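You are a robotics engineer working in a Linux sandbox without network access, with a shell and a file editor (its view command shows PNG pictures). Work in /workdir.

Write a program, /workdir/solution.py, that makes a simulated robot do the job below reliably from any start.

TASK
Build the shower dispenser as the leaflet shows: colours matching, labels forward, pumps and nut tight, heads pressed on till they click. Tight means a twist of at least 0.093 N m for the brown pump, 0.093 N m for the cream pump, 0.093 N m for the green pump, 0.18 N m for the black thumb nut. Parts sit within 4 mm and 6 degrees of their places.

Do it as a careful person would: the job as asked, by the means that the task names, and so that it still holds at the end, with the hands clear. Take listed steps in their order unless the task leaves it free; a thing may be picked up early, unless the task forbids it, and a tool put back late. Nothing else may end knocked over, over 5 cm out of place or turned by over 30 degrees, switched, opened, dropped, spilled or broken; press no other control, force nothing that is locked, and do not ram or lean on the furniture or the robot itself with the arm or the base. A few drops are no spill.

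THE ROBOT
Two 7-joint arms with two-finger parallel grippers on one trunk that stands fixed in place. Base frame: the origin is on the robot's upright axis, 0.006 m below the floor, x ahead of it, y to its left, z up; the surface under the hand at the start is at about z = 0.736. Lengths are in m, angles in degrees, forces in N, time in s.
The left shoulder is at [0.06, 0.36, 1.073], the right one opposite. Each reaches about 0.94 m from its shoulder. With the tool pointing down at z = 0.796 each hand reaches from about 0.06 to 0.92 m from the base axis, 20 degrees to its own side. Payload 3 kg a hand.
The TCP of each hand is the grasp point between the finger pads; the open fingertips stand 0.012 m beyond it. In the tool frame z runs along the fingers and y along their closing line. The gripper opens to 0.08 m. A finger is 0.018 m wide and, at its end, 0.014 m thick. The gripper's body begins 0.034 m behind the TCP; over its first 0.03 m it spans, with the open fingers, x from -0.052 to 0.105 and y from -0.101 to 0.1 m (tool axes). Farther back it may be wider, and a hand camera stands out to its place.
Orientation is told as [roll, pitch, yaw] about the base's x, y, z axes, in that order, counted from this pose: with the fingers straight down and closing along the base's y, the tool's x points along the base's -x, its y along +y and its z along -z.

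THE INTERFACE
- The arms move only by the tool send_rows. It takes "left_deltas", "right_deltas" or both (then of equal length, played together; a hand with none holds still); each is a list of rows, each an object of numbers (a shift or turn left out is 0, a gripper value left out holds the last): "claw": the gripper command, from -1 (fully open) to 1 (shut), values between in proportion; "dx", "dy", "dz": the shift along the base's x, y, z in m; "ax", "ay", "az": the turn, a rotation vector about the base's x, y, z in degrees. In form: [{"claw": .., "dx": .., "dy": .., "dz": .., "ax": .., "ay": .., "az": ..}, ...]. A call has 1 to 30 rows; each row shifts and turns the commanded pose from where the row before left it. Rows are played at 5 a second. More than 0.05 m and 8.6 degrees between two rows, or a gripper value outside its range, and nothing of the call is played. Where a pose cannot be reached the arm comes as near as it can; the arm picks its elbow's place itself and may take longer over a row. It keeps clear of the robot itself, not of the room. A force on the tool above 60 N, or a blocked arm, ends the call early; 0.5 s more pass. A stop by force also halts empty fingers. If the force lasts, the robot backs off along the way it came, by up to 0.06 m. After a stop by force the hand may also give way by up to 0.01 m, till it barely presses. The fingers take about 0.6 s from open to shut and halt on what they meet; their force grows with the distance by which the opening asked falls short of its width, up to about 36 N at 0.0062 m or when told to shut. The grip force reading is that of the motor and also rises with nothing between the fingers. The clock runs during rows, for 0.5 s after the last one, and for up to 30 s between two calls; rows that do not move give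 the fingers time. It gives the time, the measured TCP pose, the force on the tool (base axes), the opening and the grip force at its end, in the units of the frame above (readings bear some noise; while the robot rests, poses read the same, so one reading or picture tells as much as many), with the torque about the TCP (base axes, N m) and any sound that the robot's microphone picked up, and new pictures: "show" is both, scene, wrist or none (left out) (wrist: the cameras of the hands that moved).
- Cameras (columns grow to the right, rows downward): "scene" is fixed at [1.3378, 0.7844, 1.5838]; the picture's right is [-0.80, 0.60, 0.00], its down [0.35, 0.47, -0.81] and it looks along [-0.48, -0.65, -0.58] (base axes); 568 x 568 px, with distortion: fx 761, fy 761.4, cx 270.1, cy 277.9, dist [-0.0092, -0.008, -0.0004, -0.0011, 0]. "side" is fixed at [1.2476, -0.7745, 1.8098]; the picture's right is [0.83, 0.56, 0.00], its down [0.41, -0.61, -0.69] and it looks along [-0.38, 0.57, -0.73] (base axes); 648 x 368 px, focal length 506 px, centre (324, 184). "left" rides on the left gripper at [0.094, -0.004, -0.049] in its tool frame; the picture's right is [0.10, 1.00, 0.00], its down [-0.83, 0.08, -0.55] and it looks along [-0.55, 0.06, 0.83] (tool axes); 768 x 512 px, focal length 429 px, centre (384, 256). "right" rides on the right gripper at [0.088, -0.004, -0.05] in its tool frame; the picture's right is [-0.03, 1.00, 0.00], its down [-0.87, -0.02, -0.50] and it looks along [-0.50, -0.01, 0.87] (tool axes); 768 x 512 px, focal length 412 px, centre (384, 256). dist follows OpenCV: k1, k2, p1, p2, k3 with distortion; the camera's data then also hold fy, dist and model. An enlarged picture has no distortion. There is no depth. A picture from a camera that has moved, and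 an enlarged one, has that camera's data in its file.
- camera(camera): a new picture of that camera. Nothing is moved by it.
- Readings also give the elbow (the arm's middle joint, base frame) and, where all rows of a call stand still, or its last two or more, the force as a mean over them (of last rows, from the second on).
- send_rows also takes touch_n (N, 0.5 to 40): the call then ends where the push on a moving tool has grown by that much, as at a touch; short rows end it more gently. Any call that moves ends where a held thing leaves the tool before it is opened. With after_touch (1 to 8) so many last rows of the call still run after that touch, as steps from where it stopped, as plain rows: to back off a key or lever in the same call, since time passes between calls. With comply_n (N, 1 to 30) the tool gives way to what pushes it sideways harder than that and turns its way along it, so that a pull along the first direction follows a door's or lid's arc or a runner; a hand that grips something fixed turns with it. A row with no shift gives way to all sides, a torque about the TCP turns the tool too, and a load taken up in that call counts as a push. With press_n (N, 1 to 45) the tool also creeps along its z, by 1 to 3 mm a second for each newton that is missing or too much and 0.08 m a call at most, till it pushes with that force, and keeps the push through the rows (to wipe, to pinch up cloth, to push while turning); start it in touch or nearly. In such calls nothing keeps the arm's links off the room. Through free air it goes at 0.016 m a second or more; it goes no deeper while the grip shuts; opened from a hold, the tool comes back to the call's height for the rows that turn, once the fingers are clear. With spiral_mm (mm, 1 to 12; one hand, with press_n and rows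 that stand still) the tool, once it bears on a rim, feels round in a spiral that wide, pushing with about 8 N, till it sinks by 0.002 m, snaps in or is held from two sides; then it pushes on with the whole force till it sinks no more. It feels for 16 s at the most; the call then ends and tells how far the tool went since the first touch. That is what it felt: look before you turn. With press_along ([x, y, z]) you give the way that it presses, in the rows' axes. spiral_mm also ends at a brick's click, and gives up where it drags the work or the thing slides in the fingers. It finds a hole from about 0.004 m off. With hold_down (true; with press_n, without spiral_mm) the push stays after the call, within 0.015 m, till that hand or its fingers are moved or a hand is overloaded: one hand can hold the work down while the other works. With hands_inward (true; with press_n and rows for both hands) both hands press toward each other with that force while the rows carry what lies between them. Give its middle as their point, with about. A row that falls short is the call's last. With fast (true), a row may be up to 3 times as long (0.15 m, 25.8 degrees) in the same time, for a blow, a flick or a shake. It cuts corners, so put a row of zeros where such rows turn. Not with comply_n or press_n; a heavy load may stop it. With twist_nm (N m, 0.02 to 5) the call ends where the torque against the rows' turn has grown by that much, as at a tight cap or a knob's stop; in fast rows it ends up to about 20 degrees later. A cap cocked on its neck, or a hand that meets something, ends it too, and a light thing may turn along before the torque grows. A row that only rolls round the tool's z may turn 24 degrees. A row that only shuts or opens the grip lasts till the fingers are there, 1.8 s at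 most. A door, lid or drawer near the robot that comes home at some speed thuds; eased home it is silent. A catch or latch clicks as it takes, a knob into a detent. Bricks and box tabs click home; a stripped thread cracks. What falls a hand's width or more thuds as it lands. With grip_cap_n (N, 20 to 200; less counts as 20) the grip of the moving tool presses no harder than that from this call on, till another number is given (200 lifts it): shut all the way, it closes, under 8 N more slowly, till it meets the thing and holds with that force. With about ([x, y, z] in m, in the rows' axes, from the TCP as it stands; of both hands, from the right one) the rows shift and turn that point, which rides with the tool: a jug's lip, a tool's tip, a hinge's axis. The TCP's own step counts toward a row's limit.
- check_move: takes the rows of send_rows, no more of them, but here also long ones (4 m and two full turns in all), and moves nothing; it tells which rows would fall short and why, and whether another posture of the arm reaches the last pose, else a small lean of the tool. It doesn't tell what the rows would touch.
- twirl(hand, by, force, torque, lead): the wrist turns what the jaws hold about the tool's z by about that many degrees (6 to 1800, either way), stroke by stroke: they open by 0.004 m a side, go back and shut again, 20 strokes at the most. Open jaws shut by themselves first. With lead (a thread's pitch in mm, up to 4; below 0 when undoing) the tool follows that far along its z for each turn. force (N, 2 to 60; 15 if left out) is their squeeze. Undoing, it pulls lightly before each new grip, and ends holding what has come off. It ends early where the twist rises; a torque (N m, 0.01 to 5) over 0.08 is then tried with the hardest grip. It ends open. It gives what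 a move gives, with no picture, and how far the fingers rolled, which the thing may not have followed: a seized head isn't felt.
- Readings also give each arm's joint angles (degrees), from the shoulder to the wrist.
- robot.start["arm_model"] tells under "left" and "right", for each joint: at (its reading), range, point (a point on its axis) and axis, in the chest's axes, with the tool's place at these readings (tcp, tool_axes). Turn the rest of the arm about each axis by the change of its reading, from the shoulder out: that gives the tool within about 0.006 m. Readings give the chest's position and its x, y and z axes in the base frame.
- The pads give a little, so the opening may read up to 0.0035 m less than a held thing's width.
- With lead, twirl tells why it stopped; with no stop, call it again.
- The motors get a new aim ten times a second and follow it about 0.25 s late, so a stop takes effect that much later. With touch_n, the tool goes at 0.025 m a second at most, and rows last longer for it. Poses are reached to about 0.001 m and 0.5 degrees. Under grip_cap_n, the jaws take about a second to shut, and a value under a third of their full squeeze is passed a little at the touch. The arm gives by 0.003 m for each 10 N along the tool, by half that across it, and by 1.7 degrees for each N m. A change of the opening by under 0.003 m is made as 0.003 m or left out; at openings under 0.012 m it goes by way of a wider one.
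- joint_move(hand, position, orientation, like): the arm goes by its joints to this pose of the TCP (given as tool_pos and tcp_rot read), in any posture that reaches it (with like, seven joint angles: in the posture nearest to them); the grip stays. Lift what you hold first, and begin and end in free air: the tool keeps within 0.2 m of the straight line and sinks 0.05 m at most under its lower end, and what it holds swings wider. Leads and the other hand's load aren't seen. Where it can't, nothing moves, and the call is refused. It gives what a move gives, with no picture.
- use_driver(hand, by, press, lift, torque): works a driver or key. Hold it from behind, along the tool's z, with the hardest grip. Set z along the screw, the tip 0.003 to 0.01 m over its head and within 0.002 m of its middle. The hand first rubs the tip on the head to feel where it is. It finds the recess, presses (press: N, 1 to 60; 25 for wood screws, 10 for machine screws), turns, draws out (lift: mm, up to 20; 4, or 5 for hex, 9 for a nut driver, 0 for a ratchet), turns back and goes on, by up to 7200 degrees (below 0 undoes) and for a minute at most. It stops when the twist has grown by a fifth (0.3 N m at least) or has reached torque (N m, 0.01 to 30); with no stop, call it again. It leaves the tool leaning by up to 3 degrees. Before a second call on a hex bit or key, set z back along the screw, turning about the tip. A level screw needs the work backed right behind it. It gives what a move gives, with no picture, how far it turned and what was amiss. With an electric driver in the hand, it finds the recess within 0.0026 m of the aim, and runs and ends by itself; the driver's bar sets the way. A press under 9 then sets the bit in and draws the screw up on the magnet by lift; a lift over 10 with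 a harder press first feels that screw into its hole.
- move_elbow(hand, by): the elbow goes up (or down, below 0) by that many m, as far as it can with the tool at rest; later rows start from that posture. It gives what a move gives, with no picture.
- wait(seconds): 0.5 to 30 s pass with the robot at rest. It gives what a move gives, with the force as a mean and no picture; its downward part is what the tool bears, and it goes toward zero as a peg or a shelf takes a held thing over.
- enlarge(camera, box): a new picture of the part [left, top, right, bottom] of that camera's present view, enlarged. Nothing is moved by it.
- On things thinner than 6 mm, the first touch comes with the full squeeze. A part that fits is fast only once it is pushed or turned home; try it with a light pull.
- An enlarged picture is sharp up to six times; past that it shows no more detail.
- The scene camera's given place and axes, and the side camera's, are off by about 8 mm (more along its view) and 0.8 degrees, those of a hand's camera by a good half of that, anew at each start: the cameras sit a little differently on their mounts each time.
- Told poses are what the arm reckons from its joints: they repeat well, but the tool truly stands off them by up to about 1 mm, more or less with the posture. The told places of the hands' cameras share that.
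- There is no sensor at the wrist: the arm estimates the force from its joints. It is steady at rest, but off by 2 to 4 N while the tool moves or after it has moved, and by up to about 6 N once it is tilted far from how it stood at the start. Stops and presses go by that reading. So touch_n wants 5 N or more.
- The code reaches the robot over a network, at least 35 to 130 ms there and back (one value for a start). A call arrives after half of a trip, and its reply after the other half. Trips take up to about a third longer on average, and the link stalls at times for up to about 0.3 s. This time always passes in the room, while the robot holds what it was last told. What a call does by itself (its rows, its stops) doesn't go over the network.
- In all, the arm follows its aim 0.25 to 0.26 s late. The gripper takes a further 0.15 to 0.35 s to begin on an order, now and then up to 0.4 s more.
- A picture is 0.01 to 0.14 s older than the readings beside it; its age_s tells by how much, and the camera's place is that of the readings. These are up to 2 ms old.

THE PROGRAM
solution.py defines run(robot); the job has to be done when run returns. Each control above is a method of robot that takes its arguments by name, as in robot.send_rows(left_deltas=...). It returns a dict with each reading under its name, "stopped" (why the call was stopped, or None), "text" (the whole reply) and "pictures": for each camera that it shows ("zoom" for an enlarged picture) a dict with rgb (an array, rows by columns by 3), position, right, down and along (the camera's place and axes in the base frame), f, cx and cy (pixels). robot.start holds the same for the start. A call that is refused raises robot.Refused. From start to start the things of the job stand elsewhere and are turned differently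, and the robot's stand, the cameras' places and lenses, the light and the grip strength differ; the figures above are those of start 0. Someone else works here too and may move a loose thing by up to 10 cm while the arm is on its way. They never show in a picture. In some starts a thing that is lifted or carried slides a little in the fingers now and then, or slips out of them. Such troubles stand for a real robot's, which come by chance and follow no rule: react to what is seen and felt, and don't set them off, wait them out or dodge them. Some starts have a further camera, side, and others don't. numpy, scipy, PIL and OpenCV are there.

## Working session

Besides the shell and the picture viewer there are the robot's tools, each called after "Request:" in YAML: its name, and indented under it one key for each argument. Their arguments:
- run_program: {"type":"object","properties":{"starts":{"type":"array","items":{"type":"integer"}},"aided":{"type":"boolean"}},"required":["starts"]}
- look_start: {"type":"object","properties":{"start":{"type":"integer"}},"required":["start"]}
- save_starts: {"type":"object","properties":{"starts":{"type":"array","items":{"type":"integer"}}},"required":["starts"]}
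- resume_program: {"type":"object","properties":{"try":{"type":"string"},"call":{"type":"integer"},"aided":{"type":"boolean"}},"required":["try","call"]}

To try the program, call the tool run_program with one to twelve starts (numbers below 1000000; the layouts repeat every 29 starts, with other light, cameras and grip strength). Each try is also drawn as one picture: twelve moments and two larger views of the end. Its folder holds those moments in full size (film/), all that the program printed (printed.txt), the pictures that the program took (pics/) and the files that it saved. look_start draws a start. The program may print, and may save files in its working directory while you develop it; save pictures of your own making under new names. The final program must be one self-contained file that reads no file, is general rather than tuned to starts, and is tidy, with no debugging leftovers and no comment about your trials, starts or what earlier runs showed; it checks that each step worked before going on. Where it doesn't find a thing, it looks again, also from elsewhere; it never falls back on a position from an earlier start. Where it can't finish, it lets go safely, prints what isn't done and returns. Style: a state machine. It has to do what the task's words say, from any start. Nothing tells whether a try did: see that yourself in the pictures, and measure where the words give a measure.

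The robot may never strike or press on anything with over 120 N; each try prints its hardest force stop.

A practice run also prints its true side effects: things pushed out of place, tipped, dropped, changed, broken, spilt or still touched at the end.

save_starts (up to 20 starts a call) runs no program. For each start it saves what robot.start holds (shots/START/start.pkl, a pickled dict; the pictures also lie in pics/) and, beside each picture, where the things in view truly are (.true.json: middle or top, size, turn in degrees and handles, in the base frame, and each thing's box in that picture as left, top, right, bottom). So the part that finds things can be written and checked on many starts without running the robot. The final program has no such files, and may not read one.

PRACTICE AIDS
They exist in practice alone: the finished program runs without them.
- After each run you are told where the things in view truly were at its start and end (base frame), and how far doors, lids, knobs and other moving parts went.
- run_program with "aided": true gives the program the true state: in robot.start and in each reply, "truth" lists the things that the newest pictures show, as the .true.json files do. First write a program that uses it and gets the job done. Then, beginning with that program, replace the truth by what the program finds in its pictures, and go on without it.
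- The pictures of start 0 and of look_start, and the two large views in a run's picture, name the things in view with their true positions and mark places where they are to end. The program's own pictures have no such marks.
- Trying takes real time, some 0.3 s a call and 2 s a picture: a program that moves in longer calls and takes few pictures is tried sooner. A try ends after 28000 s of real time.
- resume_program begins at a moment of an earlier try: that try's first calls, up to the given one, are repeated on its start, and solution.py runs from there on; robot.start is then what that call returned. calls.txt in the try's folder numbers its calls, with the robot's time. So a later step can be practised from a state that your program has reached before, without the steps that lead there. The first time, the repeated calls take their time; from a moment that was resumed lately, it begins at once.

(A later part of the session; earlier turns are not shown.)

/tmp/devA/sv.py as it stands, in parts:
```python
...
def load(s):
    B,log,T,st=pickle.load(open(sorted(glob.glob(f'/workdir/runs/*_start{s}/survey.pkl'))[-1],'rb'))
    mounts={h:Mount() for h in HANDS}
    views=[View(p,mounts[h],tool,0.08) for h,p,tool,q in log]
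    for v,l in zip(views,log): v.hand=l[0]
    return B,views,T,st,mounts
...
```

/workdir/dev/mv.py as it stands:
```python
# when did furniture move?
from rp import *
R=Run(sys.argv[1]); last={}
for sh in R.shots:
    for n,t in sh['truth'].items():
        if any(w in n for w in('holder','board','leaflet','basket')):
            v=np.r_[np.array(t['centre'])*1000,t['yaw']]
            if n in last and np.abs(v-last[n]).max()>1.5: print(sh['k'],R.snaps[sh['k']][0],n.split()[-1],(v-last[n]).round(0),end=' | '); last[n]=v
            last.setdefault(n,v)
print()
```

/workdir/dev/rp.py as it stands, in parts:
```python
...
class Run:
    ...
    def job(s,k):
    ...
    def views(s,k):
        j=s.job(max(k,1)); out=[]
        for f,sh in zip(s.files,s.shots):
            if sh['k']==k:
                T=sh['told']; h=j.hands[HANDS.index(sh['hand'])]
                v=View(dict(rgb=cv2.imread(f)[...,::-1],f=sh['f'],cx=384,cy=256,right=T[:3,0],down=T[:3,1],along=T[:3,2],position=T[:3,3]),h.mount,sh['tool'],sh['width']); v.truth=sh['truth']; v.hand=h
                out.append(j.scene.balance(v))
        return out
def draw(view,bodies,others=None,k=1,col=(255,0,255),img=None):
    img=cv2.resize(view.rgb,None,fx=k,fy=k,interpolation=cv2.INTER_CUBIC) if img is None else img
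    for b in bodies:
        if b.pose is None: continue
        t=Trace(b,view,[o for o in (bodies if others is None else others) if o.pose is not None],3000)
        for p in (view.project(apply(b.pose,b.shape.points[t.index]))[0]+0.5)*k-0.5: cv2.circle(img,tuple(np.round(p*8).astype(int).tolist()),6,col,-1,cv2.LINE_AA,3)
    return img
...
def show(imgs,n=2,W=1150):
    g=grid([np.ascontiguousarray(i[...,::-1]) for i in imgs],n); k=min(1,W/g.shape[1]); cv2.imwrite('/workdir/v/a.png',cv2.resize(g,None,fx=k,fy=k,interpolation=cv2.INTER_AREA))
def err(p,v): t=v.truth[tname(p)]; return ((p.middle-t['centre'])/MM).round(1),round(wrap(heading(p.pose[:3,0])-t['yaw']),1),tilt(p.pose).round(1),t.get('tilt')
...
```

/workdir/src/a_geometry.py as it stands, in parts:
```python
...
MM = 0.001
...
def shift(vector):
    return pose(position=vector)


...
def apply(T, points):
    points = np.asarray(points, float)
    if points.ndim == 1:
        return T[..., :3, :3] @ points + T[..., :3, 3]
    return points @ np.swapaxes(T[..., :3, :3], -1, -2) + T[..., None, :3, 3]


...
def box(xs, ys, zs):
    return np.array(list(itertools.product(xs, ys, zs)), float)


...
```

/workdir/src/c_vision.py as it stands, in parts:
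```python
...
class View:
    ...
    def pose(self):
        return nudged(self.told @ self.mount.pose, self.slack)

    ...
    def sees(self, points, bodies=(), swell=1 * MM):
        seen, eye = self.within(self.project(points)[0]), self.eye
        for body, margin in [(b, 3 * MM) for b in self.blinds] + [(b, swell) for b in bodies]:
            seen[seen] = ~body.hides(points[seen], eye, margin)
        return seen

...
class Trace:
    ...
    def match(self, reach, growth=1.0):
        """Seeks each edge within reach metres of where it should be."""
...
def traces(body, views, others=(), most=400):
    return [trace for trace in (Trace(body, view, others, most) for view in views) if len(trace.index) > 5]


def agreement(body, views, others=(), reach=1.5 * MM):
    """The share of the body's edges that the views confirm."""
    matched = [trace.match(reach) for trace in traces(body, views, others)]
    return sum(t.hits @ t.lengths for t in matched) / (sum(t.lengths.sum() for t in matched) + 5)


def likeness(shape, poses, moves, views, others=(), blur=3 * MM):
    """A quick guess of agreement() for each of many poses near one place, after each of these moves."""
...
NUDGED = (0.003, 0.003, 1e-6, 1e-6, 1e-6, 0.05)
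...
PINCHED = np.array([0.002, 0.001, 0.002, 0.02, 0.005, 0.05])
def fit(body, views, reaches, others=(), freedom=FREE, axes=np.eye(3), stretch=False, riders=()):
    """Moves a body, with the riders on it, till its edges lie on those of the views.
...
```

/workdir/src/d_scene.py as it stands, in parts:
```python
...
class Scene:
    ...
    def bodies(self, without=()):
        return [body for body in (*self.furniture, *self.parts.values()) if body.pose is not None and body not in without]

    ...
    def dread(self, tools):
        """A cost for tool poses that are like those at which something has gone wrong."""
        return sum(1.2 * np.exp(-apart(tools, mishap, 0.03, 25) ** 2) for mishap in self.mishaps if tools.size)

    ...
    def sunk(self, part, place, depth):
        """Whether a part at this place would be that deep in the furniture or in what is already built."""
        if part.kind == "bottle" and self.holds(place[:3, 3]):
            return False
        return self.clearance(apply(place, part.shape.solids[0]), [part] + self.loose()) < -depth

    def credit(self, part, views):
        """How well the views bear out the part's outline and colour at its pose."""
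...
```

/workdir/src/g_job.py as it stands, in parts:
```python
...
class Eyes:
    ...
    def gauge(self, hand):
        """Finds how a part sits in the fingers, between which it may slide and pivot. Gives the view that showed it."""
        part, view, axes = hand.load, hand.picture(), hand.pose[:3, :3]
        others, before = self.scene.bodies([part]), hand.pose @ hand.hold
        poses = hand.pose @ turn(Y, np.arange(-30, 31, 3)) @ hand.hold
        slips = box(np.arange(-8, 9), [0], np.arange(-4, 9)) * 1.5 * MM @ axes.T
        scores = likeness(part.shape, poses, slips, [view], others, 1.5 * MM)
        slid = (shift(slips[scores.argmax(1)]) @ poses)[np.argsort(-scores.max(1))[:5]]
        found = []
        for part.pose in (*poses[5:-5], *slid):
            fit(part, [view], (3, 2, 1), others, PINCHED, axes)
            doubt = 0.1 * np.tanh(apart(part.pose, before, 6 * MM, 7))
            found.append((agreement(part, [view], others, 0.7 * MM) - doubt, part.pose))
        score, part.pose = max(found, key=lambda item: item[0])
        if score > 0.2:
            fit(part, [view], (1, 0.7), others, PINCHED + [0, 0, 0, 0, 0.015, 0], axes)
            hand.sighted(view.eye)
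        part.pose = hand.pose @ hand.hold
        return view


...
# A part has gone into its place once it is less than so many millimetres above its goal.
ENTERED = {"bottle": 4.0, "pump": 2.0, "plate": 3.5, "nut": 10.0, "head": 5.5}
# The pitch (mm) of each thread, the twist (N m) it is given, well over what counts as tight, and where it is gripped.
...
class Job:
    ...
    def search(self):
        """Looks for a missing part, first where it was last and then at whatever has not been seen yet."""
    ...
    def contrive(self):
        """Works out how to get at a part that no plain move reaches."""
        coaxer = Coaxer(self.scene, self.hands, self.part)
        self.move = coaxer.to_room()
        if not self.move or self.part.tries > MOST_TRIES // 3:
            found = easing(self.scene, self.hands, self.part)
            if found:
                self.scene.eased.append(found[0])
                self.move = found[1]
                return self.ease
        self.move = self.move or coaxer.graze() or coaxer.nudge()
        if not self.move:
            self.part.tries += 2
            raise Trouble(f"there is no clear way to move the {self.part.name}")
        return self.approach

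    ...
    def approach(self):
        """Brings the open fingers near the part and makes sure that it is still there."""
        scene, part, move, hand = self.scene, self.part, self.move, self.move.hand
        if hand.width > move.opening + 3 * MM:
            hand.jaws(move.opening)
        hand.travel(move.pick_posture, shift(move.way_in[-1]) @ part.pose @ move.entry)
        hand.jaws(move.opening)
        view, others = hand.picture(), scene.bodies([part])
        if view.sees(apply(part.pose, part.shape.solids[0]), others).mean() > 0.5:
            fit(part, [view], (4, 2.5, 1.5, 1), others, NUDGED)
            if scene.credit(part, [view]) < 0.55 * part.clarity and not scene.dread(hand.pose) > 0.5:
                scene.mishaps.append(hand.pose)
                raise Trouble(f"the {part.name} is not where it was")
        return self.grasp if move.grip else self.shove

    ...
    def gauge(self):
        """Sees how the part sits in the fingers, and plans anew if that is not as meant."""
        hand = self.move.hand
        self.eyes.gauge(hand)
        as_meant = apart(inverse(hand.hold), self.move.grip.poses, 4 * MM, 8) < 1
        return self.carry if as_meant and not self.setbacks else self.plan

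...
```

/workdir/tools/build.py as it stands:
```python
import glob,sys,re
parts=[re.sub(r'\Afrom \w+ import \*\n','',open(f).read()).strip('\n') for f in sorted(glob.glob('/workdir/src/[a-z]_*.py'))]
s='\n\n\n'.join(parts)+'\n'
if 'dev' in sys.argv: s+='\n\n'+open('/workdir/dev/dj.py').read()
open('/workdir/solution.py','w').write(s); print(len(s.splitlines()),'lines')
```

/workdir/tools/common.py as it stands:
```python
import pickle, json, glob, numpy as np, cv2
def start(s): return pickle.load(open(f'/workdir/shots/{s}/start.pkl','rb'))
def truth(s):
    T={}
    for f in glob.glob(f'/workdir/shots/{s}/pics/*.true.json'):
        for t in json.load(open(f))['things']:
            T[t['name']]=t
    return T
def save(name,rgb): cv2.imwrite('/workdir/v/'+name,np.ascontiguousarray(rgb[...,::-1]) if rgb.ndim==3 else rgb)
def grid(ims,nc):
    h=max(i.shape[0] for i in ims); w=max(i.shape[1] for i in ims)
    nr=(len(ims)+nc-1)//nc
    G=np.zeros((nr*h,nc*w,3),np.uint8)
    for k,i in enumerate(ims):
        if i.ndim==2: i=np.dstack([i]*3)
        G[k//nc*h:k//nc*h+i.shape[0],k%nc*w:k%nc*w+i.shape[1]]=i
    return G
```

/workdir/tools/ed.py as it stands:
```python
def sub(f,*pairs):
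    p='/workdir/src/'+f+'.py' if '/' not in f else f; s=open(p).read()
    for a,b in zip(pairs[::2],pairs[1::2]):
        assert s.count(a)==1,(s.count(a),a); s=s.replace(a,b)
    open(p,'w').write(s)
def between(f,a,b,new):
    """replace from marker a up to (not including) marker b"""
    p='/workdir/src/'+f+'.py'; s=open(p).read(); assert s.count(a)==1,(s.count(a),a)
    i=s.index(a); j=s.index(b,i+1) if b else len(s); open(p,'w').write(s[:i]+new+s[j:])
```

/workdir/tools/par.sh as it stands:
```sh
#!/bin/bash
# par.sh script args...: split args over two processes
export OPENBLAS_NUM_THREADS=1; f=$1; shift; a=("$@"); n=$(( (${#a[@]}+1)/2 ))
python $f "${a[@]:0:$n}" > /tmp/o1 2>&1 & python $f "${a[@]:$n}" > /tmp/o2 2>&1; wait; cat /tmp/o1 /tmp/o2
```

```bash
cd /workdir/dev; python ../tools/lg.py 032_start17 32 44 -v | cut -c1-150 | awk 'NR<16 || NR>27'; echo; python ../tools/lg.py 032_start4 43 53 -v | cut -c1-150 | awk 'NR<14 || (NR>27 && NR<42)'; OPENBLAS_NUM_THREADS=1 python - <<'E'
from rp import *
out=[]
for name,ks in (('032_start17',(35,38)),('032_start4',(46,52))):
    R=Run(name)
    for k in ks:
        vs=R.views(k); j=R.job(k+1)
        for v in vs:
            v.hand.load.pose=v.tool@v.hand.hold; out.append(draw(v,j.scene.bodies()))
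show(out)
E
```

```text
32 #97 r [-16.3, 5.8, -47.0] {touch_n: 7} z 0.8308 F [0.9, -1.9, 2.6] w 34.0 g 0.0  |
32 #98 r  {w: 0.0} z 0.8307 F [0.8, -1.8, 2.5] w 21.2 g 45.7  |
32 #99 r [0.0, 0.0, 10.0] {touch_n: 15} z 0.8411 F [0.1, -0.3, 1.0] w 21.2 g 44.8  |
32 #100 r [0.0, 0.0, 50.0] {touch_n: 15} z 0.8909 F [-1.8, 0.2, 1.2] w 21.2 g 45.6  |
33 GAUGE cbo tilt 0.2/0 err [ 0.1 -0.6 -0.2] yaw -0.0 hold [ 0.3 -0.3 -0.7 0.2 -0.1 -0.2]
35 AIM cbo tilt 0.4/1 err [-0.3 -1.2 7. ] yaw 0.3 misfit 1.1 52.0 4.2 mate [0. 0.] hold [ 0.8 -0.1 0.5 -1.4 0.4 3.6]
36 #117 r [-0.3, -1.0, 1.0]  z 0.9025 F [0.8, -0.6, 1.2] w 20.6 g 45.5  |
36 #118 r [0.0, 0.0, -59.0] {touch_n: 6} z 0.8552 F [-0.1, 1.3, 1.7] w 20.6 g 44.8 STOP row 18: touch |
36 #119 r [0.0, 0.0, 3.0]  z 0.8582 F [1.1, -0.9, 0.8] w 20.6 g 45.3  |
36 #120 r [0.8, 1.0, 0.0]  z 0.8575 F [-0.3, -1.5, 0.2] w 20.6 g 45.0  |
36 #121 r [0.0, 0.0, -14.6] {touch_n: 6} z 0.8549 F [-0.8, -0.9, 1.5] w 20.6 g 45.3 STOP row 4: touch |
36 #122 r [0.0, 0.0, 3.0]  z 0.8577 F [0.8, -3.1, 0.2] w 20.6 g 44.7  |
36 #123 r [-1.7, -2.0, 0.0]  z 0.8579 F [0.8, -0.5, 0.4] w 20.6 g 45.0  |
36 #124 r [0.0, 0.0, -14.3] {touch_n: 6} z 0.8550 F [-0.6, 0.7, 1.7] w 20.6 g 44.7 STOP row 3: touch |
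36 #125 r [0.0, 0.0, 3.0]  z 0.8581 F [-0.9, 0.4, 2.2] w 20.6 g 45.1  |
36 INSER cbo misfit 1.3 9.8 0.1 False pecks 7
36 Trouble: the cream bottle does not go into its place
37 #138 r [-1.0, 1.2, 43.8] {touch_n: 20} z 0.9016 F [0.6, 0.4, -1.0] w 20.6 g 45.3  |
38 GAUGE cbo tilt 0.9/1 err [-1. -1.9 2.7] yaw 0.5 misfit 2.2 48.8 4.0 hold [ 1.2 0.2 4.7 -1.5 0.6 3.6]
39 PLAN cbo seat right lean 19 w 22.6 cost 1.6 [ 2. -2. 99.]
41 AIM cbo tilt 0.2/0 err [-1.5 -2.3 3.4] yaw 0.6 misfit 0.3 53.4 0.2 mate [0. 0.] hold [ 0.4 0.1 0.5 0.1 0.1 -0.1]
42 #142 r [0.3, 0.2, 0.3]  z 0.9065 F [0.1, 1.2, 0.5] w 20.6 g 44.6  |
42 #143 r [0.0, 0.0, -59.0] {touch_n: 6} z 0.8873 F [0.8, 0.0, 0.6] w 20.6 g 45.0 STOP row 9: touch |
42 #144 r [0.0, 0.0, 3.0]  z 0.8906 F [1.1, 0.4, 1.5] w 20.6 g 44.8  |
42 #145 r [0.8, 1.0, 0.0]  z 0.8906 F [1.0, -0.9, 2.8] w 20.6 g 45.1  |
42 #146 r [0.0, 0.0, -42.5] {touch_n: 6} z 0.8889 F [0.9, -0.9, 0.6] w 20.6 g 45.1 STOP row 3: touch |
42 #147 r [0.0, 0.0, 3.0]  z 0.8919 F [1.0, 0.1, 0.6] w 20.6 g 45.0  |
42 #148 r [-1.7, -2.0, 0.0]  z 0.8915 F [1.4, 0.8, 0.8] w 20.6 g 44.7  |
42 #149 r [0.0, 0.0, -44.1] {touch_n: 6} z 0.8551 F [0.3, 0.1, 2.3] w 20.6 g 45.2 STOP row 15: touch |
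42 INSER cbo misfit 1.9 3.2 0.2 False pecks 3
43 #150 r  {w: 30.6} z 0.8551 F [0.4, 0.1, 2.4] w 30.6 g 0.1  |
43 #151 r [10.5, 12.9, 47.2] {touch_n: 15} z 0.9024 F [1.5, -1.4, 0.1] w 30.6 g 0.1  |
44 INSPE cbo tilt 0.1/0 err [ 0.5 -1.4 0.2] yaw 0.3 misfit 0.8 0.6 0.2

43 #138 r [6.0, 4.6, -49.5] {touch_n: 7} z 0.8311 F [0.6, 0.2, -0.2] w 34.3 g 0.1  |
43 #139 r  {w: 0.0} z 0.8308 F [0.5, 0.7, -0.1] w 21.3 g 30.7  |
43 #140 r [0.0, 0.0, 10.0] {touch_n: 15} z 0.8405 F [-0.8, 0.0, -0.3] w 21.3 g 31.0  |
43 #141 r [0.0, 0.0, 50.0] {touch_n: 15} z 0.8908 F [0.3, 0.6, -0.8] w 21.3 g 31.0  |
44 GAUGE cbo tilt 10.1/10 err [-0.1 -0.2 0.4] yaw -0.5 hold [-0.8 1.2 -0.3 -0.6 -0.2 0. ]
46 AIM cbo tilt 3.3/1 err [-1.5 -1. 7.6] yaw 0.5 misfit 3.3 56.2 3.3 mate [-0. -0.] hold [ 2.9 1.7 -3.8 -1.1 3. -2. ]
47 #150 r [-2.2, -0.3, -2.9]  z 0.8960 F [-0.4, 0.1, -0.1] w 21.1 g 31.1  |
47 #151 r [0.0, 0.0, -59.0] {touch_n: 6} z 0.8827 F [-0.6, 1.1, 0.7] w 21.1 g 31.7 STOP row 7: touch |
47 #152 r [0.0, 0.0, 3.0]  z 0.8856 F [-0.5, 0.1, -0.5] w 21.1 g 30.8  |
47 #153 r [1.1, 0.6, 0.0]  z 0.8854 F [0.0, 0.3, -1.2] w 21.1 g 31.3  |
47 #154 r [0.0, 0.0, -49.1] {touch_n: 6} z 0.8829 F [0.0, -0.2, -0.9] w 21.1 g 30.3 STOP row 4: touch |
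47 #155 r [0.0, 0.0, 3.0]  z 0.8862 F [-1.8, -0.5, -1.1] w 21.1 g 31.1  |
47 #156 r [-2.3, -1.2, 0.0]  z 0.8857 F [-0.1, 0.6, -0.3] w 21.1 g 31.0  |
47 INSER cbo misfit 0.9 42.8 0.3 False pecks 7
47 Trouble: the cream bottle does not go into its place
48 #171 r [1.1, 0.9, 12.7] {touch_n: 20} z 0.8988 F [-1.5, -0.4, 0.1] w 21.1 g 30.7  |
49 GAUGE cbo tilt 3.3/1 err [-1.8 -1.3 7. ] yaw 0.5 misfit 4.5 55.7 3.3 hold [ 3.1 0.3 -3.4 -0.8 3.2 -2.1]
50 PLAN cbo seat right lean 13 w 23.1 cost 1.6 [-0. 2. 93.]
52 AIM cbo tilt 0.3/4 err [-2. -1.3 7.6] yaw 0.3 misfit 0.9 53.2 0.3 mate [0. 0.] hold [-0.3 0.2 -0.5 0.1 -0.2 0.3]
53 #175 r [1.0, -0.7, -0.5]  z 0.8957 F [-0.5, 0.2, -0.6] w 21.1 g 31.0  |
53 #176 r [0.0, 0.0, -59.0] {touch_n: 6} z 0.8827 F [-0.8, 0.5, 0.8] w 21.1 g 31.0 STOP row 7: touch |
53 #177 r [0.0, 0.0, 3.0]  z 0.8858 F [-0.3, 0.1, -0.5] w 21.1 g 30.6  |
53 #178 r [1.1, 0.6, 0.0]  z 0.8861 F [-0.3, -0.2, -0.5] w 21.1 g 30.6  |
53 #179 r [0.0, 0.0, -49.1] {touch_n: 6} z 0.8829 F [-1.2, 0.2, 0.8] w 21.1 g 31.0 STOP row 4: touch |
53 #180 r [0.0, 0.0, 3.0]  z 0.8860 F [0.2, 0.3, 0.5] w 21.1 g 31.1  |
53 #181 r [-2.3, -1.2, 0.0]  z 0.8854 F [0.6, 0.1, 0.9] w 21.1 g 31.0  |
53 #182 r [0.0, 0.0, -49.3] {touch_n: 6} z 0.8825 F [-2.0, 0.0, 0.2] w 21.1 g 30.8 STOP row 4: touch |
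```

View /workdir/v/a.png

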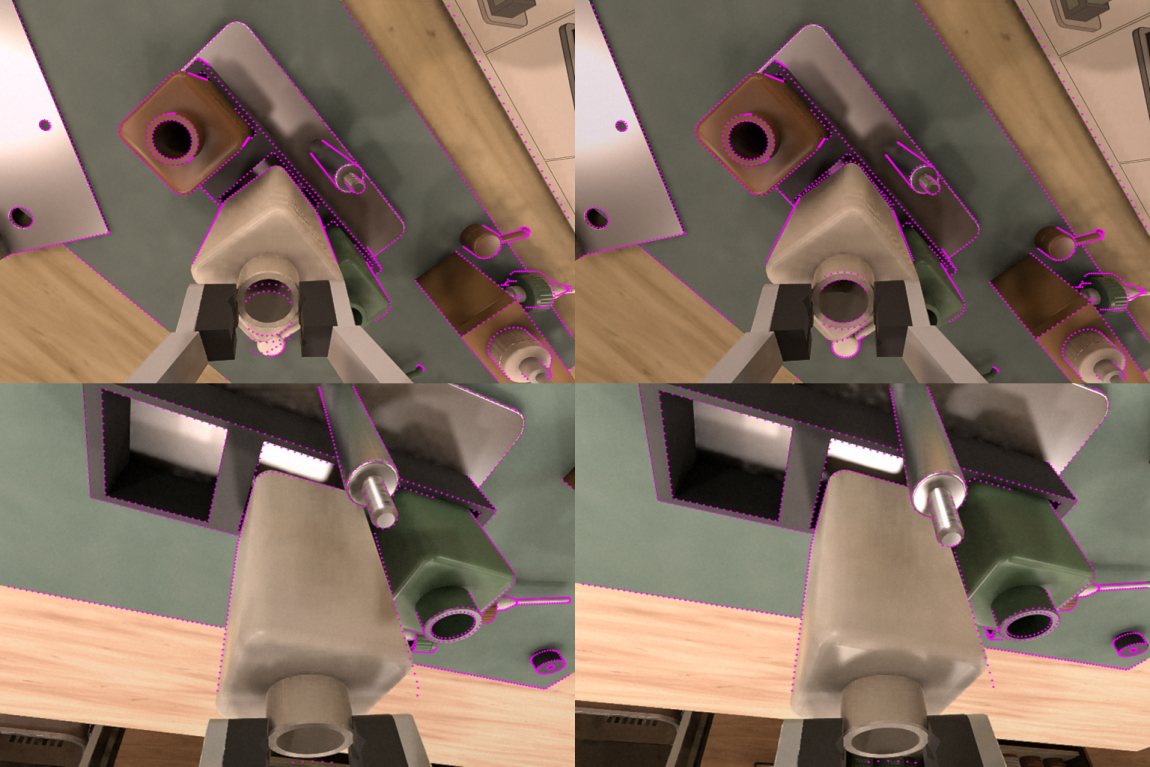

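```bash
cd /workdir/dev; cat t31.py; for r in ../runs/03[02]_*; do grep -A1 -E '^\[[0-9]+\] (GAUGE|AIM)' $r/log.txt | python -c "
import sys,re
cur=None;o=[];n=0
for l in sys.stdin:
    m=re.match(r'\[(\d+)\] (\w+) (\w)\w+ (\w\w)',l)
    if m: cur=m
    e=re.search(r'tilt (\S+)/(\S+) err \[(.*?)\]',l)
    if e:
        n+=1; v=[float(x) for x in e[3].split()]
        if sum(x*x for x in v)>9: o.append('%s%s:%s%s%s'%(cur[1],cur[2][0],cur[3],cur[4],[round(x) for x in v]))
print('$r'[8:],n,*o)"; done
```

```text
"""replay of in-hand gauges against truth"""
from rp import *
import g_job,collections
def test(names,verbose=False):
  E=collections.defaultdict(list); t0=time.time()
  for name in names:
    R=Run(name); hold=None
    for k,(st,d) in enumerate(R.snaps):
      if st=='grasp': hold=None
      if st not in('gauge','aim'): continue
      vs=R.views(k)
      for v in vs[:1]+vs[1:][-1:]:
        j=R.job(k); h=v.hand; p=h.load
        if not p: continue
        h.pose=v.tool; h.picture=lambda:v
        if hold is not None: h.hold=hold
        else: h.illusion=None
        j.eyes.gauge(h); e=err(p,v); hold=h.hold
        x=(norm(e[0][:2]),abs(e[2]-e[3]),0 if p.round or e[3]>45 else abs(e[1])); E[p.kind].append(x)
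        if verbose and (x[0]>2.2 or x[1]>2.2 or x[2]>2): print(name,k,st,p.name,'lean %.0f'%h.grip.leans,*e,'agr %.2f'%agreement(p,[v],j.scene.bodies([p]),0.7*MM))
  print(*[f'{k} {len(v)} {np.sqrt(np.mean(np.square(v),0)).round(2)} {np.max(v,0).round(1)}' for k,v in E.items()],'%.0fs'%(time.time()-t0),sep='\n')
if __name__=='__main__':
  for a in sys.argv[1:]:
    test([a],True)
030_start14 19 36A:gbo[0, -2, 3]
030_start28 35
030_start3 26
030_start7 38
032_start1 20
032_start14 28
032_start15 32
032_start16 34
032_start17 30 35A:cbo[0, -1, 7] 38G:cbo[-1, -2, 3] 41A:cbo[-2, -2, 3]
032_start4 45 46A:cbo[-2, -1, 8] 49G:cbo[-2, -1, 7] 52A:cbo[-2, -1, 8] 55G:cbo[-2, -1, 5] 58A:cbo[-1, -1, 4] 173A:cpu[0, 3, 1] 264G:ghe[-14, -11, 13] 266A:ghe[17, -6, 15]
032_start8 22
032_start9 26
```

```bash
cd /workdir/dev; cat > t60.py <<'E'
from rp import *
for name,k in (('032_start17',35),('032_start4',46),('032_start4',52)):
    R=Run(name); v=R.views(k)[0]; j=R.job(k); h=v.hand; p=h.load; h.pose=v.tool; h.picture=lambda:v; S=j.scene; others=S.bodies([p]); before=h.pose@h.hold
    def rep(t):
        tr=traces(p,[v],others)[0].match(0.7*MM); z=p.shape.points[tr.index,2]/S.unit
        print(t,*err(p,v),'agr %.2f'%agreement(p,[v],others,0.7*MM),'len %.0f'%tr.lengths.sum(),'neck len %.0f hits %.0f'%(tr.lengths[z>80].sum(),(tr.hits*tr.lengths)[z>80].sum()),'like %.2f'%likeness(p.shape,p.pose[None],np.zeros((1,3)),[v],others,1.5*MM)[0,0])
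    j.eyes.gauge(h); rep('found')
    for d in (4,8):
        p.pose=shift(-Z*d*MM)@before; fit(p,[v],(3,2,1),others,PINCHED,h.pose[:3,:3]); rep('  down %d'%d)
E
OPENBLAS_NUM_THREADS=1 python t60.py
```

```text
found [-0.3 -1.2  7. ] 0.3 0.4 1 agr 0.63 len 107 neck len 32 hits 10 like 0.75
  down 4 [-0.2 -1.   4.6] 0.5 0.1 1 agr 0.63 len 108 neck len 31 hits 9 like 0.74
  down 8 [-0.  -0.9  1. ] 0.5 0.5 1 agr 0.80 len 109 neck len 32 hits 24 like 0.86
found [-1.5 -1.   7.6] 0.5 3.3 1 agr 0.65 len 84 neck len 5 hits 3 like 0.75
  down 4 [-0.7 -0.7  0.8] -0.1 0.6 1 agr 0.81 len 112 neck len 31 hits 25 like 0.87
  down 8 [-0.7 -0.4 -0.1] -1.1 0.6 1 agr 0.66 len 112 neck len 30 hits 10 like 0.82
found [-2.  -1.3  7.6] 0.3 0.3 4 agr 0.68 len 80 neck len 6 hits 1 like 0.79
  down 4 [-1.9 -1.1  1. ] -0.3 0.3 4 agr 0.61 len 106 neck len 29 hits 17 like 0.75
  down 8 [-1.5 -0.9  0. ] -0.5 0.3 4 agr 0.60 len 107 neck len 29 hits 13 like 0.77
```

```bash
cd /workdir/tools; cat > /tmp/e1.py <<'E'
from ed import *
sub('g_job','''        found = []
        for part.pose in (*poses[5:-5], *slid):
''','''        sunk, found = shift(box([0], [0], (-3, -5, -7, -9)) * MM)[:, None] @ poses[9:-9], []
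        for part.pose in (*poses[5:-5], *slid, *sunk.reshape(-1, 4, 4)):
''','ENTERED = {"bottle": 4.0,','ENTERED = {"bottle": 18.0,',
'''        if view.sees(apply(part.pose, part.shape.solids[0]), others).mean() > 0.5:
            fit(part, [view], (4, 2.5, 1.5, 1), others, NUDGED)
            if scene.credit(part, [view]) < 0.55 * part.clarity and not scene.dread(hand.pose) > 0.5:
''','''        if view.sees(apply(part.pose, part.shape.rough_skin), others).mean() > (0.15 if part.kind == "plate" else 0.4):
            fit(part, [view], (4, 2.5, 1.5, 1), others, NUDGED)
            gone = scene.credit(part, [view]) < 0.55 * part.clarity and agreement(part, [view], others) < 0.55
            if gone and not scene.dread(hand.pose) > 0.5:
''','''            self.part.tries += 2
''','''            self.part.tries += 2
            self.to_shift = [part for part in self.to_shift if part is not self.part]
''')
E
PYTHONPATH=. python /tmp/e1.py; cd ../dev; ../tools/par.sh t31.py 032_start17 032_start4 | grep -v '^[phn]'; python ../tools/lg.py 032_start16 108 124 -v -h| cut -c1-170 | awk 'NR<14 || NR>26' | head -40; python ../tools/lg.py 032_start4 255 275 | cut -c1-170
```

```text
032_start17 41 aim cream bottle lean 20 [-1.3 -2.1  3.1] 0.6 0.2 0 agr 0.50
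bottle 8 [1.4  0.33 1.  ] [2.5 0.6 2. ]
22s
032_start4 173 aim cream pump lean 70 [0.4 3.  0.6] -4.1 0.2 3 agr 0.00
032_start4 199 aim steel plate lean 0 [-0.8  0.7  0.8] 0.6 0.6 3 agr 0.71
032_start4 238 aim cream head lean 0 [-0.4 -1.   1.3] -2.2 0.2 1 agr 0.60
032_start4 264 gauge green head lean 150 [-14.2 -11.2  13. ] 116.2 135.6 134 agr 0.44
032_start4 266 aim green head lean 150 [16.9 -6.1 15.3] 124.0 133.4 134 agr 0.58
bottle 17 [0.97 0.43 0.26] [1.5 0.7 0.6]
30s
108 PLAN gpu seat left lean 60 w 29.2 cost 3.1 [0. 2. 9.]
109 #345 l  {w: 41.2} z 1.1927 F [0.0, 0.7, 0.5] w 41.0 g 0.1  |
109 #350 l  {w: 41.2} z 0.7942 F [0.4, 1.9, 0.5] w 41.0 g 0.0  |
109 APPRO gpu tilt 87.2/87 err [1.2 0.5 1.2] yaw 177.4 True
110 #352 l [16.8, 15.4, -44.5] {touch_n: 7} z 0.7501 F [-0.2, 1.4, 1.1] w 41.0 g 0.2  |
110 #353 l  {w: 0.0} z 0.7500 F [-0.2, 1.3, 1.0] w 28.7 g 38.3  |
110 #354 l [-3.0, 5.2, 10.0] {touch_n: 15} z 0.7603 F [0.1, 1.2, -0.9] w 28.7 g 37.9  |
110 #355 l [-12.0, 20.8, 40.0] {touch_n: 15} z 0.7999 F [-0.1, 1.8, -1.2] w 28.7 g 38.4  |
111 GAUGE gpu tilt 87.0/87 err [0.8 0.9 2. ] yaw 177.3 True hold [ 0.1 0.2 0.2 -0. -0.3 -0.1]
113 AIM gpu tilt 0.1/1 err [ 0.9 1.5 -0.4] yaw 144.1 misfit 0.6 92.5 0.1 True holder err [1.1 4.4 0.4] 1.2 mate [-0.1 -1. ] hold [ 0.4 -0.3 0.9 -0. -0.3 -0.3]
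114 #378 l [0.2, 0.1, 0.5]  z 0.9292 F [0.4, 0.7, 0.8] w 28.7 g 38.0  |
114 #379 l [0.0, 0.0, -89.0] {touch_n: 6} z 0.8475 F [0.3, -1.1, 2.1] w 28.7 g 37.8 STOP row 30: touch |
114 #380 l [0.0, 0.0, 3.0]  z 0.8503 F [1.3, -0.8, 0.7] w 28.7 g 38.0  |
114 #394 l [0.0, 0.0, -9.8] {touch_n: 6} z 0.8476 F [0.6, -0.3, 2.9] w 28.7 g 37.7 STOP row 4: touch |
114 #395 l [0.0, 0.0, 3.0]  z 0.8507 F [0.2, -1.1, 0.3] w 28.7 g 37.6  |
114 #396 l [-2.5, -0.5, 0.0]  z 0.8503 F [0.4, -0.5, 2.3] w 28.7 g 37.9  |
114 #397 l [0.0, 0.0, -9.8] {touch_n: 6} z 0.8476 F [1.0, -0.2, 1.0] w 28.7 g 37.8 STOP row 4: touch |
114 #398 l [0.0, 0.0, 3.0]  z 0.8498 F [1.6, -0.2, 1.1] w 28.7 g 38.1  |
114 INSER gpu misfit 1.9 12.1 0.2 False pecks 7
114 Trouble: the green pump does not go into its place
115 #399 l [1.0, 0.2, 78.8] {touch_n: 20} z 0.9294 F [1.0, 0.3, 0.4] w 28.7 g 37.8  |
116 GAUGE gpu tilt 0.3/1 err [ 1.1 1.4 -0.5] yaw 144.3 misfit 0.7 93.4 0.3 True hold [ 0.3 0. 0.2 -0.1 -0.2 -0.1]
117 PLAN gpu seat left lean 60 w 30.7 cost 2.8 [-0. 2. 10.]
119 AIM gpu tilt 0.4/0 err [ 0.4 1.6 -0. ] yaw 144.4 misfit 1.8 92.9 0.4 True holder err [0.3 3.1 0.4] 2.3 mate [ 0.7 -1.3] hold [-0.2 0.1 0.1 -0.2 -0.4 -0. ]
120 #413 l [0.1, 0.1, 0.0]  z 0.9289 F [-1.1, -0.2, 1.2] w 28.7 g 38.2  |
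120 #414 l [0.0, 0.0, -89.0] {touch_n: 6} z 0.8419 F [-0.8, 0.2, 3.4] w 28.7 g 38.1 STOP row 30: touch |
120 INSER gpu misfit 1.9 4.5 0.1 False pecks 1
121 #415 l  {w: 38.7} z 0.8419 F [-0.7, 0.2, 2.8] w 38.6 g 0.1  |
121 #416 l [0.0, 0.0, 50.0] {touch_n: 15} z 0.8923 F [1.0, 0.1, 1.1] w 38.6 g 0.0  |
122 #421 r  {w: 41.2} z 0.9009 F [-0.8, 0.4, -0.2] w 41.4 g 0.1  |
122 #423 r [0.4, 0.6, -49.8] {touch_n: 7} z 0.8508 F [-1.4, 0.8, 0.5] w 41.4 g 0.1  |
122 #424 r twirl  {by: 951.3561898702801, force: 20, torque: 0.08, lead: 3.0} z 0.8471 F [-1.4, 0.8, -0.7] w 44.8 g 0.1 STOP the twist at the wrist rose to the torque ask
122 #425 r   z 0.8470 F [-0.5, 0.6, -0.8] w 44.8 g 0.1  |
122 #426 r  {w: 0.0} z 0.8471 F [-0.4, 0.7, -0.7] w 28.4 g 37.5  |
122 #427 r [0.0, 0.0, -5.0]  z 0.8470 F [-2.4, -0.8, 9.1] w 28.4 g 38.0  |
122 #428 r  {twist_nm: 0.17} z 0.8470 F [-1.3, -1.2, 0.4] w 28.4 g 37.5 STOP row 12: the torque grew by the amount asked |
122 #429 r  {w: 41.2} z 0.8470 F [-1.0, -0.3, -0.5] w 41.4 g 0.1  |
122 #430 r  {w: 41.2} z 0.8470 F [-1.2, -0.2, -0.4] w 41.4 g 0.1  |
122 #431 r [0.0, 0.0, 50.0] {touch_n: 15} z 0.8970 F [-0.8, 0.7, -1.4] w 41.4 g 0.0  |
122 SCREW gpu misfit 1.7 0.4 0.0 True
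256 INSPE bhe tilt 0.2/0 err [ 0.9 -0.2 -0.1] yaw 0.0 misfit 0.9 0.4 0.2
257 JUDGE bhe DONE
259 INSPE ghe tilt 135.9/133 err [-14.5 -10.6 11.6] yaw 115.4
261 PLAN ghe spot left lean 150 w 25.0 cost 2.4 [-0. -3. -3.]
262 APPRO ghe tilt 135.9/133 err [-14.7 -10.3 11.6] yaw 116.1 cpu 0
264 GAUGE ghe tilt 135.6/134 err [-14.2 -11.2 13. ] yaw 116.2 hold [-0.2 -0.5 -0.3 -0. -0.3 -0.1]
266 AIM ghe tilt 133.4/134 err [16.9 -6.1 15.3] yaw 124.0 hold [ 0.5 -0.1 1.1 0.1 -2.7 0.3]
269 INSPE ghe tilt 179.9/180 err [ 1. -0.4 -0.8] yaw -0.2
272 PLAN ghe rake left [-10. 59. 0.] cpu 39
273 APPRO ghe tilt 179.9/180 err [ 1. -0.4 -0.8] yaw -0.2 cpu 0
275 INSPE ghe tilt 96.9/98 err [0.3 0.2 0.1] yaw -3.1
```

```bash
cd /workdir/dev; for s in 16 17 4 15 14 9; do echo "== $s"; OPENBLAS_NUM_THREADS=1 python mv.py 032_start$s | cut -c1-400; done; cd ..; python tools/build.py dev
```

```text
== 16
72 gauge leaflet [-3.  0.  0.  0.] | 89 inspect holder [ 0.  1.  0. -8.] | 123 inspect holder [ 1.  1.  0. -2.] | 151 inspect holder [-2. -1.  0.  1.] | 
== 17

== 4

== 15
49 inspect leaflet [-3.  2.  0.  0.] | 
== 14

== 9

2787 lines
```

Request:
run_program:
  starts: [5,6,12,13,18,19]
  aided: true

```text
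start 5: the program ran to its end; ended at 1701 s after 771 calls; force stops 0; side effects: none; picture: runs/034_start5/film.png
truly, at the start (base frame, m): brown dispenser bottle middle [0.78, 0.292, 0.79], turned -169.0 degrees; cream dispenser bottle middle [0.843, 0.363, 0.756], turned -95.0 degrees; green dispenser bottle middle [0.705, 0.221, 0.79], turned -50.0 degrees; lock plate middle [0.58, 0.342, 0.75], turned 123.0 degrees; brown pump middle [0.626, -0.026, 0.757], turned -15.0 degrees; cream pump middle [0.8, 0.06, 0.757], turned 25.0 degrees; green pump middle [0.56, -0.115, 0.757], turned -8.0 degrees; black thumb nut middle [0.594, -0.26, 0.749], turned -43.0 degrees; brown pump head middle [0.727, -0.251, 0.751], turned 179.0 degrees; cream pump head middle [0.86, -0.158, 0.744], turned -178.0 degrees; green pump head middle [0.688, -0.196, 0.751], turned 23.0 degrees; dispenser holder middle [0.701, 0.05, 0.804], turned -82.0 degrees; dispenser work board middle [0.67, 0.046, 0.773], turned -82.0 degrees
truly, at the end (base frame, m): brown dispenser bottle middle [0.665, 0.113, 0.797], turned -88.0 degrees; cream dispenser bottle middle [0.669, 0.047, 0.797], turned -88.0 degrees; green dispenser bottle middle [0.67, -0.017, 0.797], turned -88.0 degrees; lock plate middle [0.686, 0.049, 0.86], turned -88.0 degrees; brown pump middle [0.665, 0.113, 0.822], turned -41.0 degrees; cream pump middle [0.669, 0.047, 0.822], turned 141.0 degrees; green pump middle [0.67, -0.017, 0.822], turned -128.0 degrees; black thumb nut middle [0.717, 0.049, 0.862], turned 150.0 degrees; brown pump head middle [0.652, 0.113, 0.879], turned -88.0 degrees; cream pump head middle [0.655, 0.046, 0.879], turned -88.0 degrees; green pump head middle [0.656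, -0.017, 0.879], turned -88.0 degrees
The dispenser is built.
END t=1701 real 2445

start 6: the program ran to its end; ended at 1691 s after 748 calls; force stops 0; side effects: none; picture: runs/034_start6/film.png
truly, at the start (base frame, m): brown dispenser bottle middle [0.525, -0.437, 0.783], turned -153.0 degrees; cream dispenser bottle middle [0.621, -0.529, 0.783], turned 92.0 degrees; green dispenser bottle middle [0.572, -0.346, 0.783], turned 49.0 degrees; lock plate middle [0.809, -0.317, 0.743], turned 73.0 degrees; brown pump middle [0.647, 0.055, 0.75], turned -100.0 degrees; cream pump middle [0.599, -0.068, 0.75], turned 10.0 degrees; green pump middle [0.85, -0.152, 0.75], turned -97.0 degrees; black thumb nut middle [0.895, -0.09, 0.742], turned 152.0 degrees; brown pump head middle [0.768, 0.098, 0.744], turned -109.0 degrees; cream pump head middle [0.726, -0.029, 0.744], turned -53.0 degrees; green pump head middle [0.807, -0.1, 0.744], turned -52.0 degrees; shower dispenser leaflet middle [0.443, -0.126, 0.867], turned 75.0 degrees
truly, at the end (base frame, m): brown dispenser bottle middle [0.671, -0.252, 0.791], turned 79.0 degrees; cream dispenser bottle middle [0.683, -0.189, 0.791], turned 79.0 degrees; green dispenser bottle middle [0.697, -0.123, 0.791], turned 79.0 degrees; lock plate middle [0.665, -0.184, 0.854], turned 79.0 degrees; brown pump middle [0.671, -0.252, 0.816], turned -36.0 degrees; cream pump middle [0.683, -0.189, 0.816], turned 1.0 degrees; green pump middle [0.697, -0.123, 0.816], turned -94.0 degrees; black thumb nut middle [0.635, -0.179, 0.857], turned 133.0 degrees; brown pump head middle [0.685, -0.255, 0.873], turned 79.0 degrees; cream pump head middle [0.697, -0.192, 0.873], turned 79.0 degrees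; green pump head middle [0.711, -0.126, 0.873], turned 80.0 degrees
Trouble: the fingers did not get the cream pump
The dispenser is built.
END t=1691 real 2572

start 12: the program ran to its end; ended at 1765 s after 801 calls; force stops 0; side effects: none; picture: runs/034_start12/film.png
truly, at the start (base frame, m): brown dispenser bottle middle [0.611, -0.245, 0.786], turned -169.0 degrees; cream dispenser bottle middle [0.646, -0.37, 0.786], turned 146.0 degrees; green dispenser bottle middle [0.644, -0.186, 0.786], turned -104.0 degrees; lock plate middle [0.802, -0.061, 0.749], turned -76.0 degrees; brown pump middle [0.796, 0.099, 0.754], turned -29.0 degrees; cream pump middle [0.54, -0.035, 0.754], turned -77.0 degrees; green pump middle [0.687, 0.238, 0.754], turned -101.0 degrees; black thumb nut middle [0.83, 0.172, 0.748], turned -154.0 degrees; brown pump head middle [0.713, 0.137, 0.75], turned 172.0 degrees; cream pump head middle [0.591, 0.185, 0.75], turned -22.0 degrees; green pump head middle [0.727, 0.262, 0.75], turned -107.0 degrees; dispenser holder middle [0.67, -0.033, 0.8], turned 85.0 degrees; shower dispenser leaflet middle [0.412, -0.01, 0.859], turned 85.0 degrees; dispenser work board middle [0.7, -0.035, 0.771], turned 85.0 degrees; blue pyjama top middle [0.581, -0.585, 0.768], its own corners (two of the hem, then the upper outer ends) [[0.583, -0.506, 0.738], [0.585, -0.579, 0.738], [0.478, -0.625, 0.738], [0.662, -0.537, 0.738]], the middle of its top edge [0.55, -0.667, 0.742], 21% lying open; pyjama basket middle [0.571, -0.581, 0.775], turned 175.0 degrees
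truly, at the end (base frame, m): brown dispenser bottle middle [0.674, -0.094, 0.794], turned 85.0 degrees; cream dispenser bottle middle [0.68, -0.034, 0.794], turned 83.0 degrees; green dispenser bottle middle [0.686, 0.027, 0.794], turned 84.0 degrees; lock plate middle [0.663, -0.032, 0.853], turned 85.0 degrees; brown pump middle [0.674, -0.094, 0.817], turned -19.0 degrees; cream pump middle [0.68, -0.034, 0.817], turned -164.0 degrees; green pump middle [0.686, 0.027, 0.817], turned -53.0 degrees; black thumb nut middle [0.634, -0.029, 0.855], turned 43.0 degrees; brown pump head middle [0.687, -0.095, 0.871], turned 85.0 degrees; cream pump head middle [0.693, -0.035, 0.871], turned 85.0 degrees; green pump head middle [0.699, 0.026, 0.871], turned 86.0 degrees
Trouble: the steel plate slipped out of the fingers
Trouble: the cream head slipped out of the fingers
Trouble: the left arm was stopped: stopped (left hand): the held thing left the tool; the commanded pose is no
The dispenser is built.
END t=1765 real 2482

start 13: the program ran to its end; ended at 1496 s after 658 calls; force stops 0; side effects: none; picture: runs/034_start13/film.png
truly, at the start (base frame, m): brown dispenser bottle middle [0.636, -0.302, 0.793], turned 46.0 degrees; cream dispenser bottle middle [0.496, -0.431, 0.785], turned -159.0 degrees; green dispenser bottle middle [0.71, -0.311, 0.793], turned 23.0 degrees; lock plate middle [0.89, -0.199, 0.753], turned -55.0 degrees; brown pump middle [0.769, 0.157, 0.763], turned -87.0 degrees; cream pump middle [0.559, 0.115, 0.753], turned -11.0 degrees; green pump middle [0.643, 0.221, 0.763], turned 44.0 degrees; black thumb nut middle [0.863, 0.142, 0.755], turned 117.0 degrees; brown pump head middle [0.802, 0.017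, 0.757], turned 79.0 degrees; cream pump head middle [0.791, 0.217, 0.757], turned 117.0 degrees; green pump head middle [0.582, -0.083, 0.749], turned 156.0 degrees; shower dispenser leaflet middle [0.429, -0.062, 0.871], turned 83.0 degrees; dispenser holder middle [0.702, -0.088, 0.807], turned 83.0 degrees; dispenser work board middle [0.731, -0.091, 0.778], turned 83.0 degrees
truly, at the end (base frame, m): brown dispenser bottle middle [0.707, -0.149, 0.8], turned 84.0 degrees; cream dispenser bottle middle [0.713, -0.088, 0.8], turned 84.0 degrees; green dispenser bottle middle [0.719, -0.028, 0.8], turned 83.0 degrees; lock plate middle [0.696, -0.086, 0.859], turned 84.0 degrees; brown pump middle [0.707, -0.149, 0.823], turned 86.0 degrees; cream pump middle [0.713, -0.088, 0.823], turned 151.0 degrees; green pump middle [0.719, -0.028, 0.823], turned 26.0 degrees; black thumb nut middle [0.667, -0.084, 0.861], turned -91.0 degrees; brown pump head middle [0.72, -0.15, 0.877], turned 85.0 degrees; cream pump head middle [0.726, -0.09, 0.877], turned 83.0 degrees; green pump head middle [0.732, -0.03, 0.877], turned 84.0 degrees
Trouble: the steel plate slipped out of the fingers
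Trouble: the black nut is not where it was
The dispenser is built.
END t=1496 real 2124

start 18: the program ran to its end; ended at 1579 s after 720 calls; force stops 0; side effects: none; picture: runs/034_start18/film.png
truly, at the start (base frame, m): brown dispenser bottle middle [0.601, -0.202, 0.779], turned 17.0 degrees; cream dispenser bottle middle [0.62, -0.328, 0.779], turned 54.0 degrees; green dispenser bottle middle [0.583, -0.092, 0.779], turned 32.0 degrees; lock plate middle [0.807, -0.244, 0.738], turned -15.0 degrees; brown pump middle [0.885, 0.114, 0.735], turned -39.0 degrees; cream pump middle [0.585, 0.006, 0.746], turned 157.0 degrees; green pump middle [0.644, 0.268, 0.746], turned -179.0 degrees; black thumb nut middle [0.789, 0.328, 0.738], turned -46.0 degrees; brown pump head middle [0.721, 0.325, 0.74], turned 25.0 degrees; cream pump head middle [0.71, 0.218, 0.74], turned 112.0 degrees; green pump head middle [0.791, 0.049, 0.74], turned 26.0 degrees; shower dispenser leaflet middle [0.418, -0.033, 0.85], turned 97.0 degrees; dispenser holder middle [0.68, 0.024, 0.794], turned 94.0 degrees; dispenser work board middle [0.712, 0.027, 0.762], turned 94.0 degrees
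truly, at the end (base frame, m): brown dispenser bottle middle [0.697, -0.042, 0.787], turned 93.0 degrees; cream dispenser bottle middle [0.693, 0.024, 0.787], turned 93.0 degrees; green dispenser bottle middle [0.689, 0.09, 0.787], turned 93.0 degrees; lock plate middle [0.675, 0.023, 0.85], turned 93.0 degrees; brown pump middle [0.697, -0.042, 0.811], turned -43.0 degrees; cream pump middle [0.693, 0.024, 0.811], turned 129.0 degrees; green pump middle [0.689, 0.09, 0.811], turned 135.0 degrees; black thumb nut middle [0.643, 0.021, 0.852], turned 64.0 degrees; brown pump head middle [0.711, -0.041, 0.869], turned 93.0 degrees; cream pump head middle [0.707, 0.025, 0.869], turned 93.0 degrees; green pump head middle [0.703, 0.091, 0.869], turned 94.0 degrees
Trouble: the fingers did not get the brown pump
Trouble: the fingers did not get the brown head
Trouble: the fingers did not get the brown head
Trouble: the fingers did not get the brown head
Trouble: the fingers did not get the brown head
Trouble: the fingers did not get the brown head
The dispenser is built.
END t=1579 real 2349

start 19: the program ran to its end; ended at 1558 s after 705 calls; force stops 0; side effects: none; picture: runs/034_start19/film.png
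truly, at the start (base frame, m): brown dispenser bottle middle [0.714, 0.296, 0.781], turned -13.0 degrees; cream dispenser bottle middle [0.865, 0.306, 0.749], turned 138.0 degrees; green dispenser bottle middle [0.796, 0.198, 0.781], turned 0.0 degrees; lock plate middle [0.554, 0.315, 0.742], turned 153.0 degrees; brown pump middle [0.776, -0.219, 0.741], turned -126.0 degrees; cream pump middle [0.668, -0.143, 0.75], turned -120.0 degrees; green pump middle [0.668, -0.216, 0.75], turned 2.0 degrees; black thumb nut middle [0.494, -0.196, 0.742], turned -79.0 degrees; brown pump head middle [0.6, -0.238, 0.744], turned 80.0 degrees; cream pump head middle [0.557, -0.088, 0.744], turned 140.0 degrees; green pump head middle [0.775, -0.139, 0.744], turned 37.0 degrees; dispenser holder middle [0.677, 0.042, 0.795], turned -95.0 degrees; dispenser work board middle [0.647, 0.045, 0.765], turned -95.0 degrees; shower dispenser leaflet middle [0.937, 0.02, 0.867], turned -95.0 degrees
truly, at the end (base frame, m): brown dispenser bottle middle [0.672, 0.106, 0.789], turned -97.0 degrees; cream dispenser bottle middle [0.666, 0.043, 0.789], turned -96.0 degrees; green dispenser bottle middle [0.661, -0.02, 0.789], turned -96.0 degrees; lock plate middle [0.684, 0.041, 0.849], turned -95.0 degrees; brown pump middle [0.672, 0.106, 0.812], turned -33.0 degrees; cream pump middle [0.666, 0.043, 0.812], turned 79.0 degrees; green pump middle [0.661, -0.02, 0.812], turned 162.0 degrees; black thumb nut middle [0.713, 0.039, 0.852], turned -94.0 degrees; brown pump head middle [0.658, 0.107, 0.867], turned -95.0 degrees; cream pump head middle [0.653, 0.045, 0.867], turned -95.0 degrees; green pump head middle [0.647, -0.019, 0.867], turned -94.0 degrees
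Trouble: the fingers did not get the brown pump
Trouble: the fingers did not get the brown pump
The dispenser is built.
END t=1558 real 2187
```

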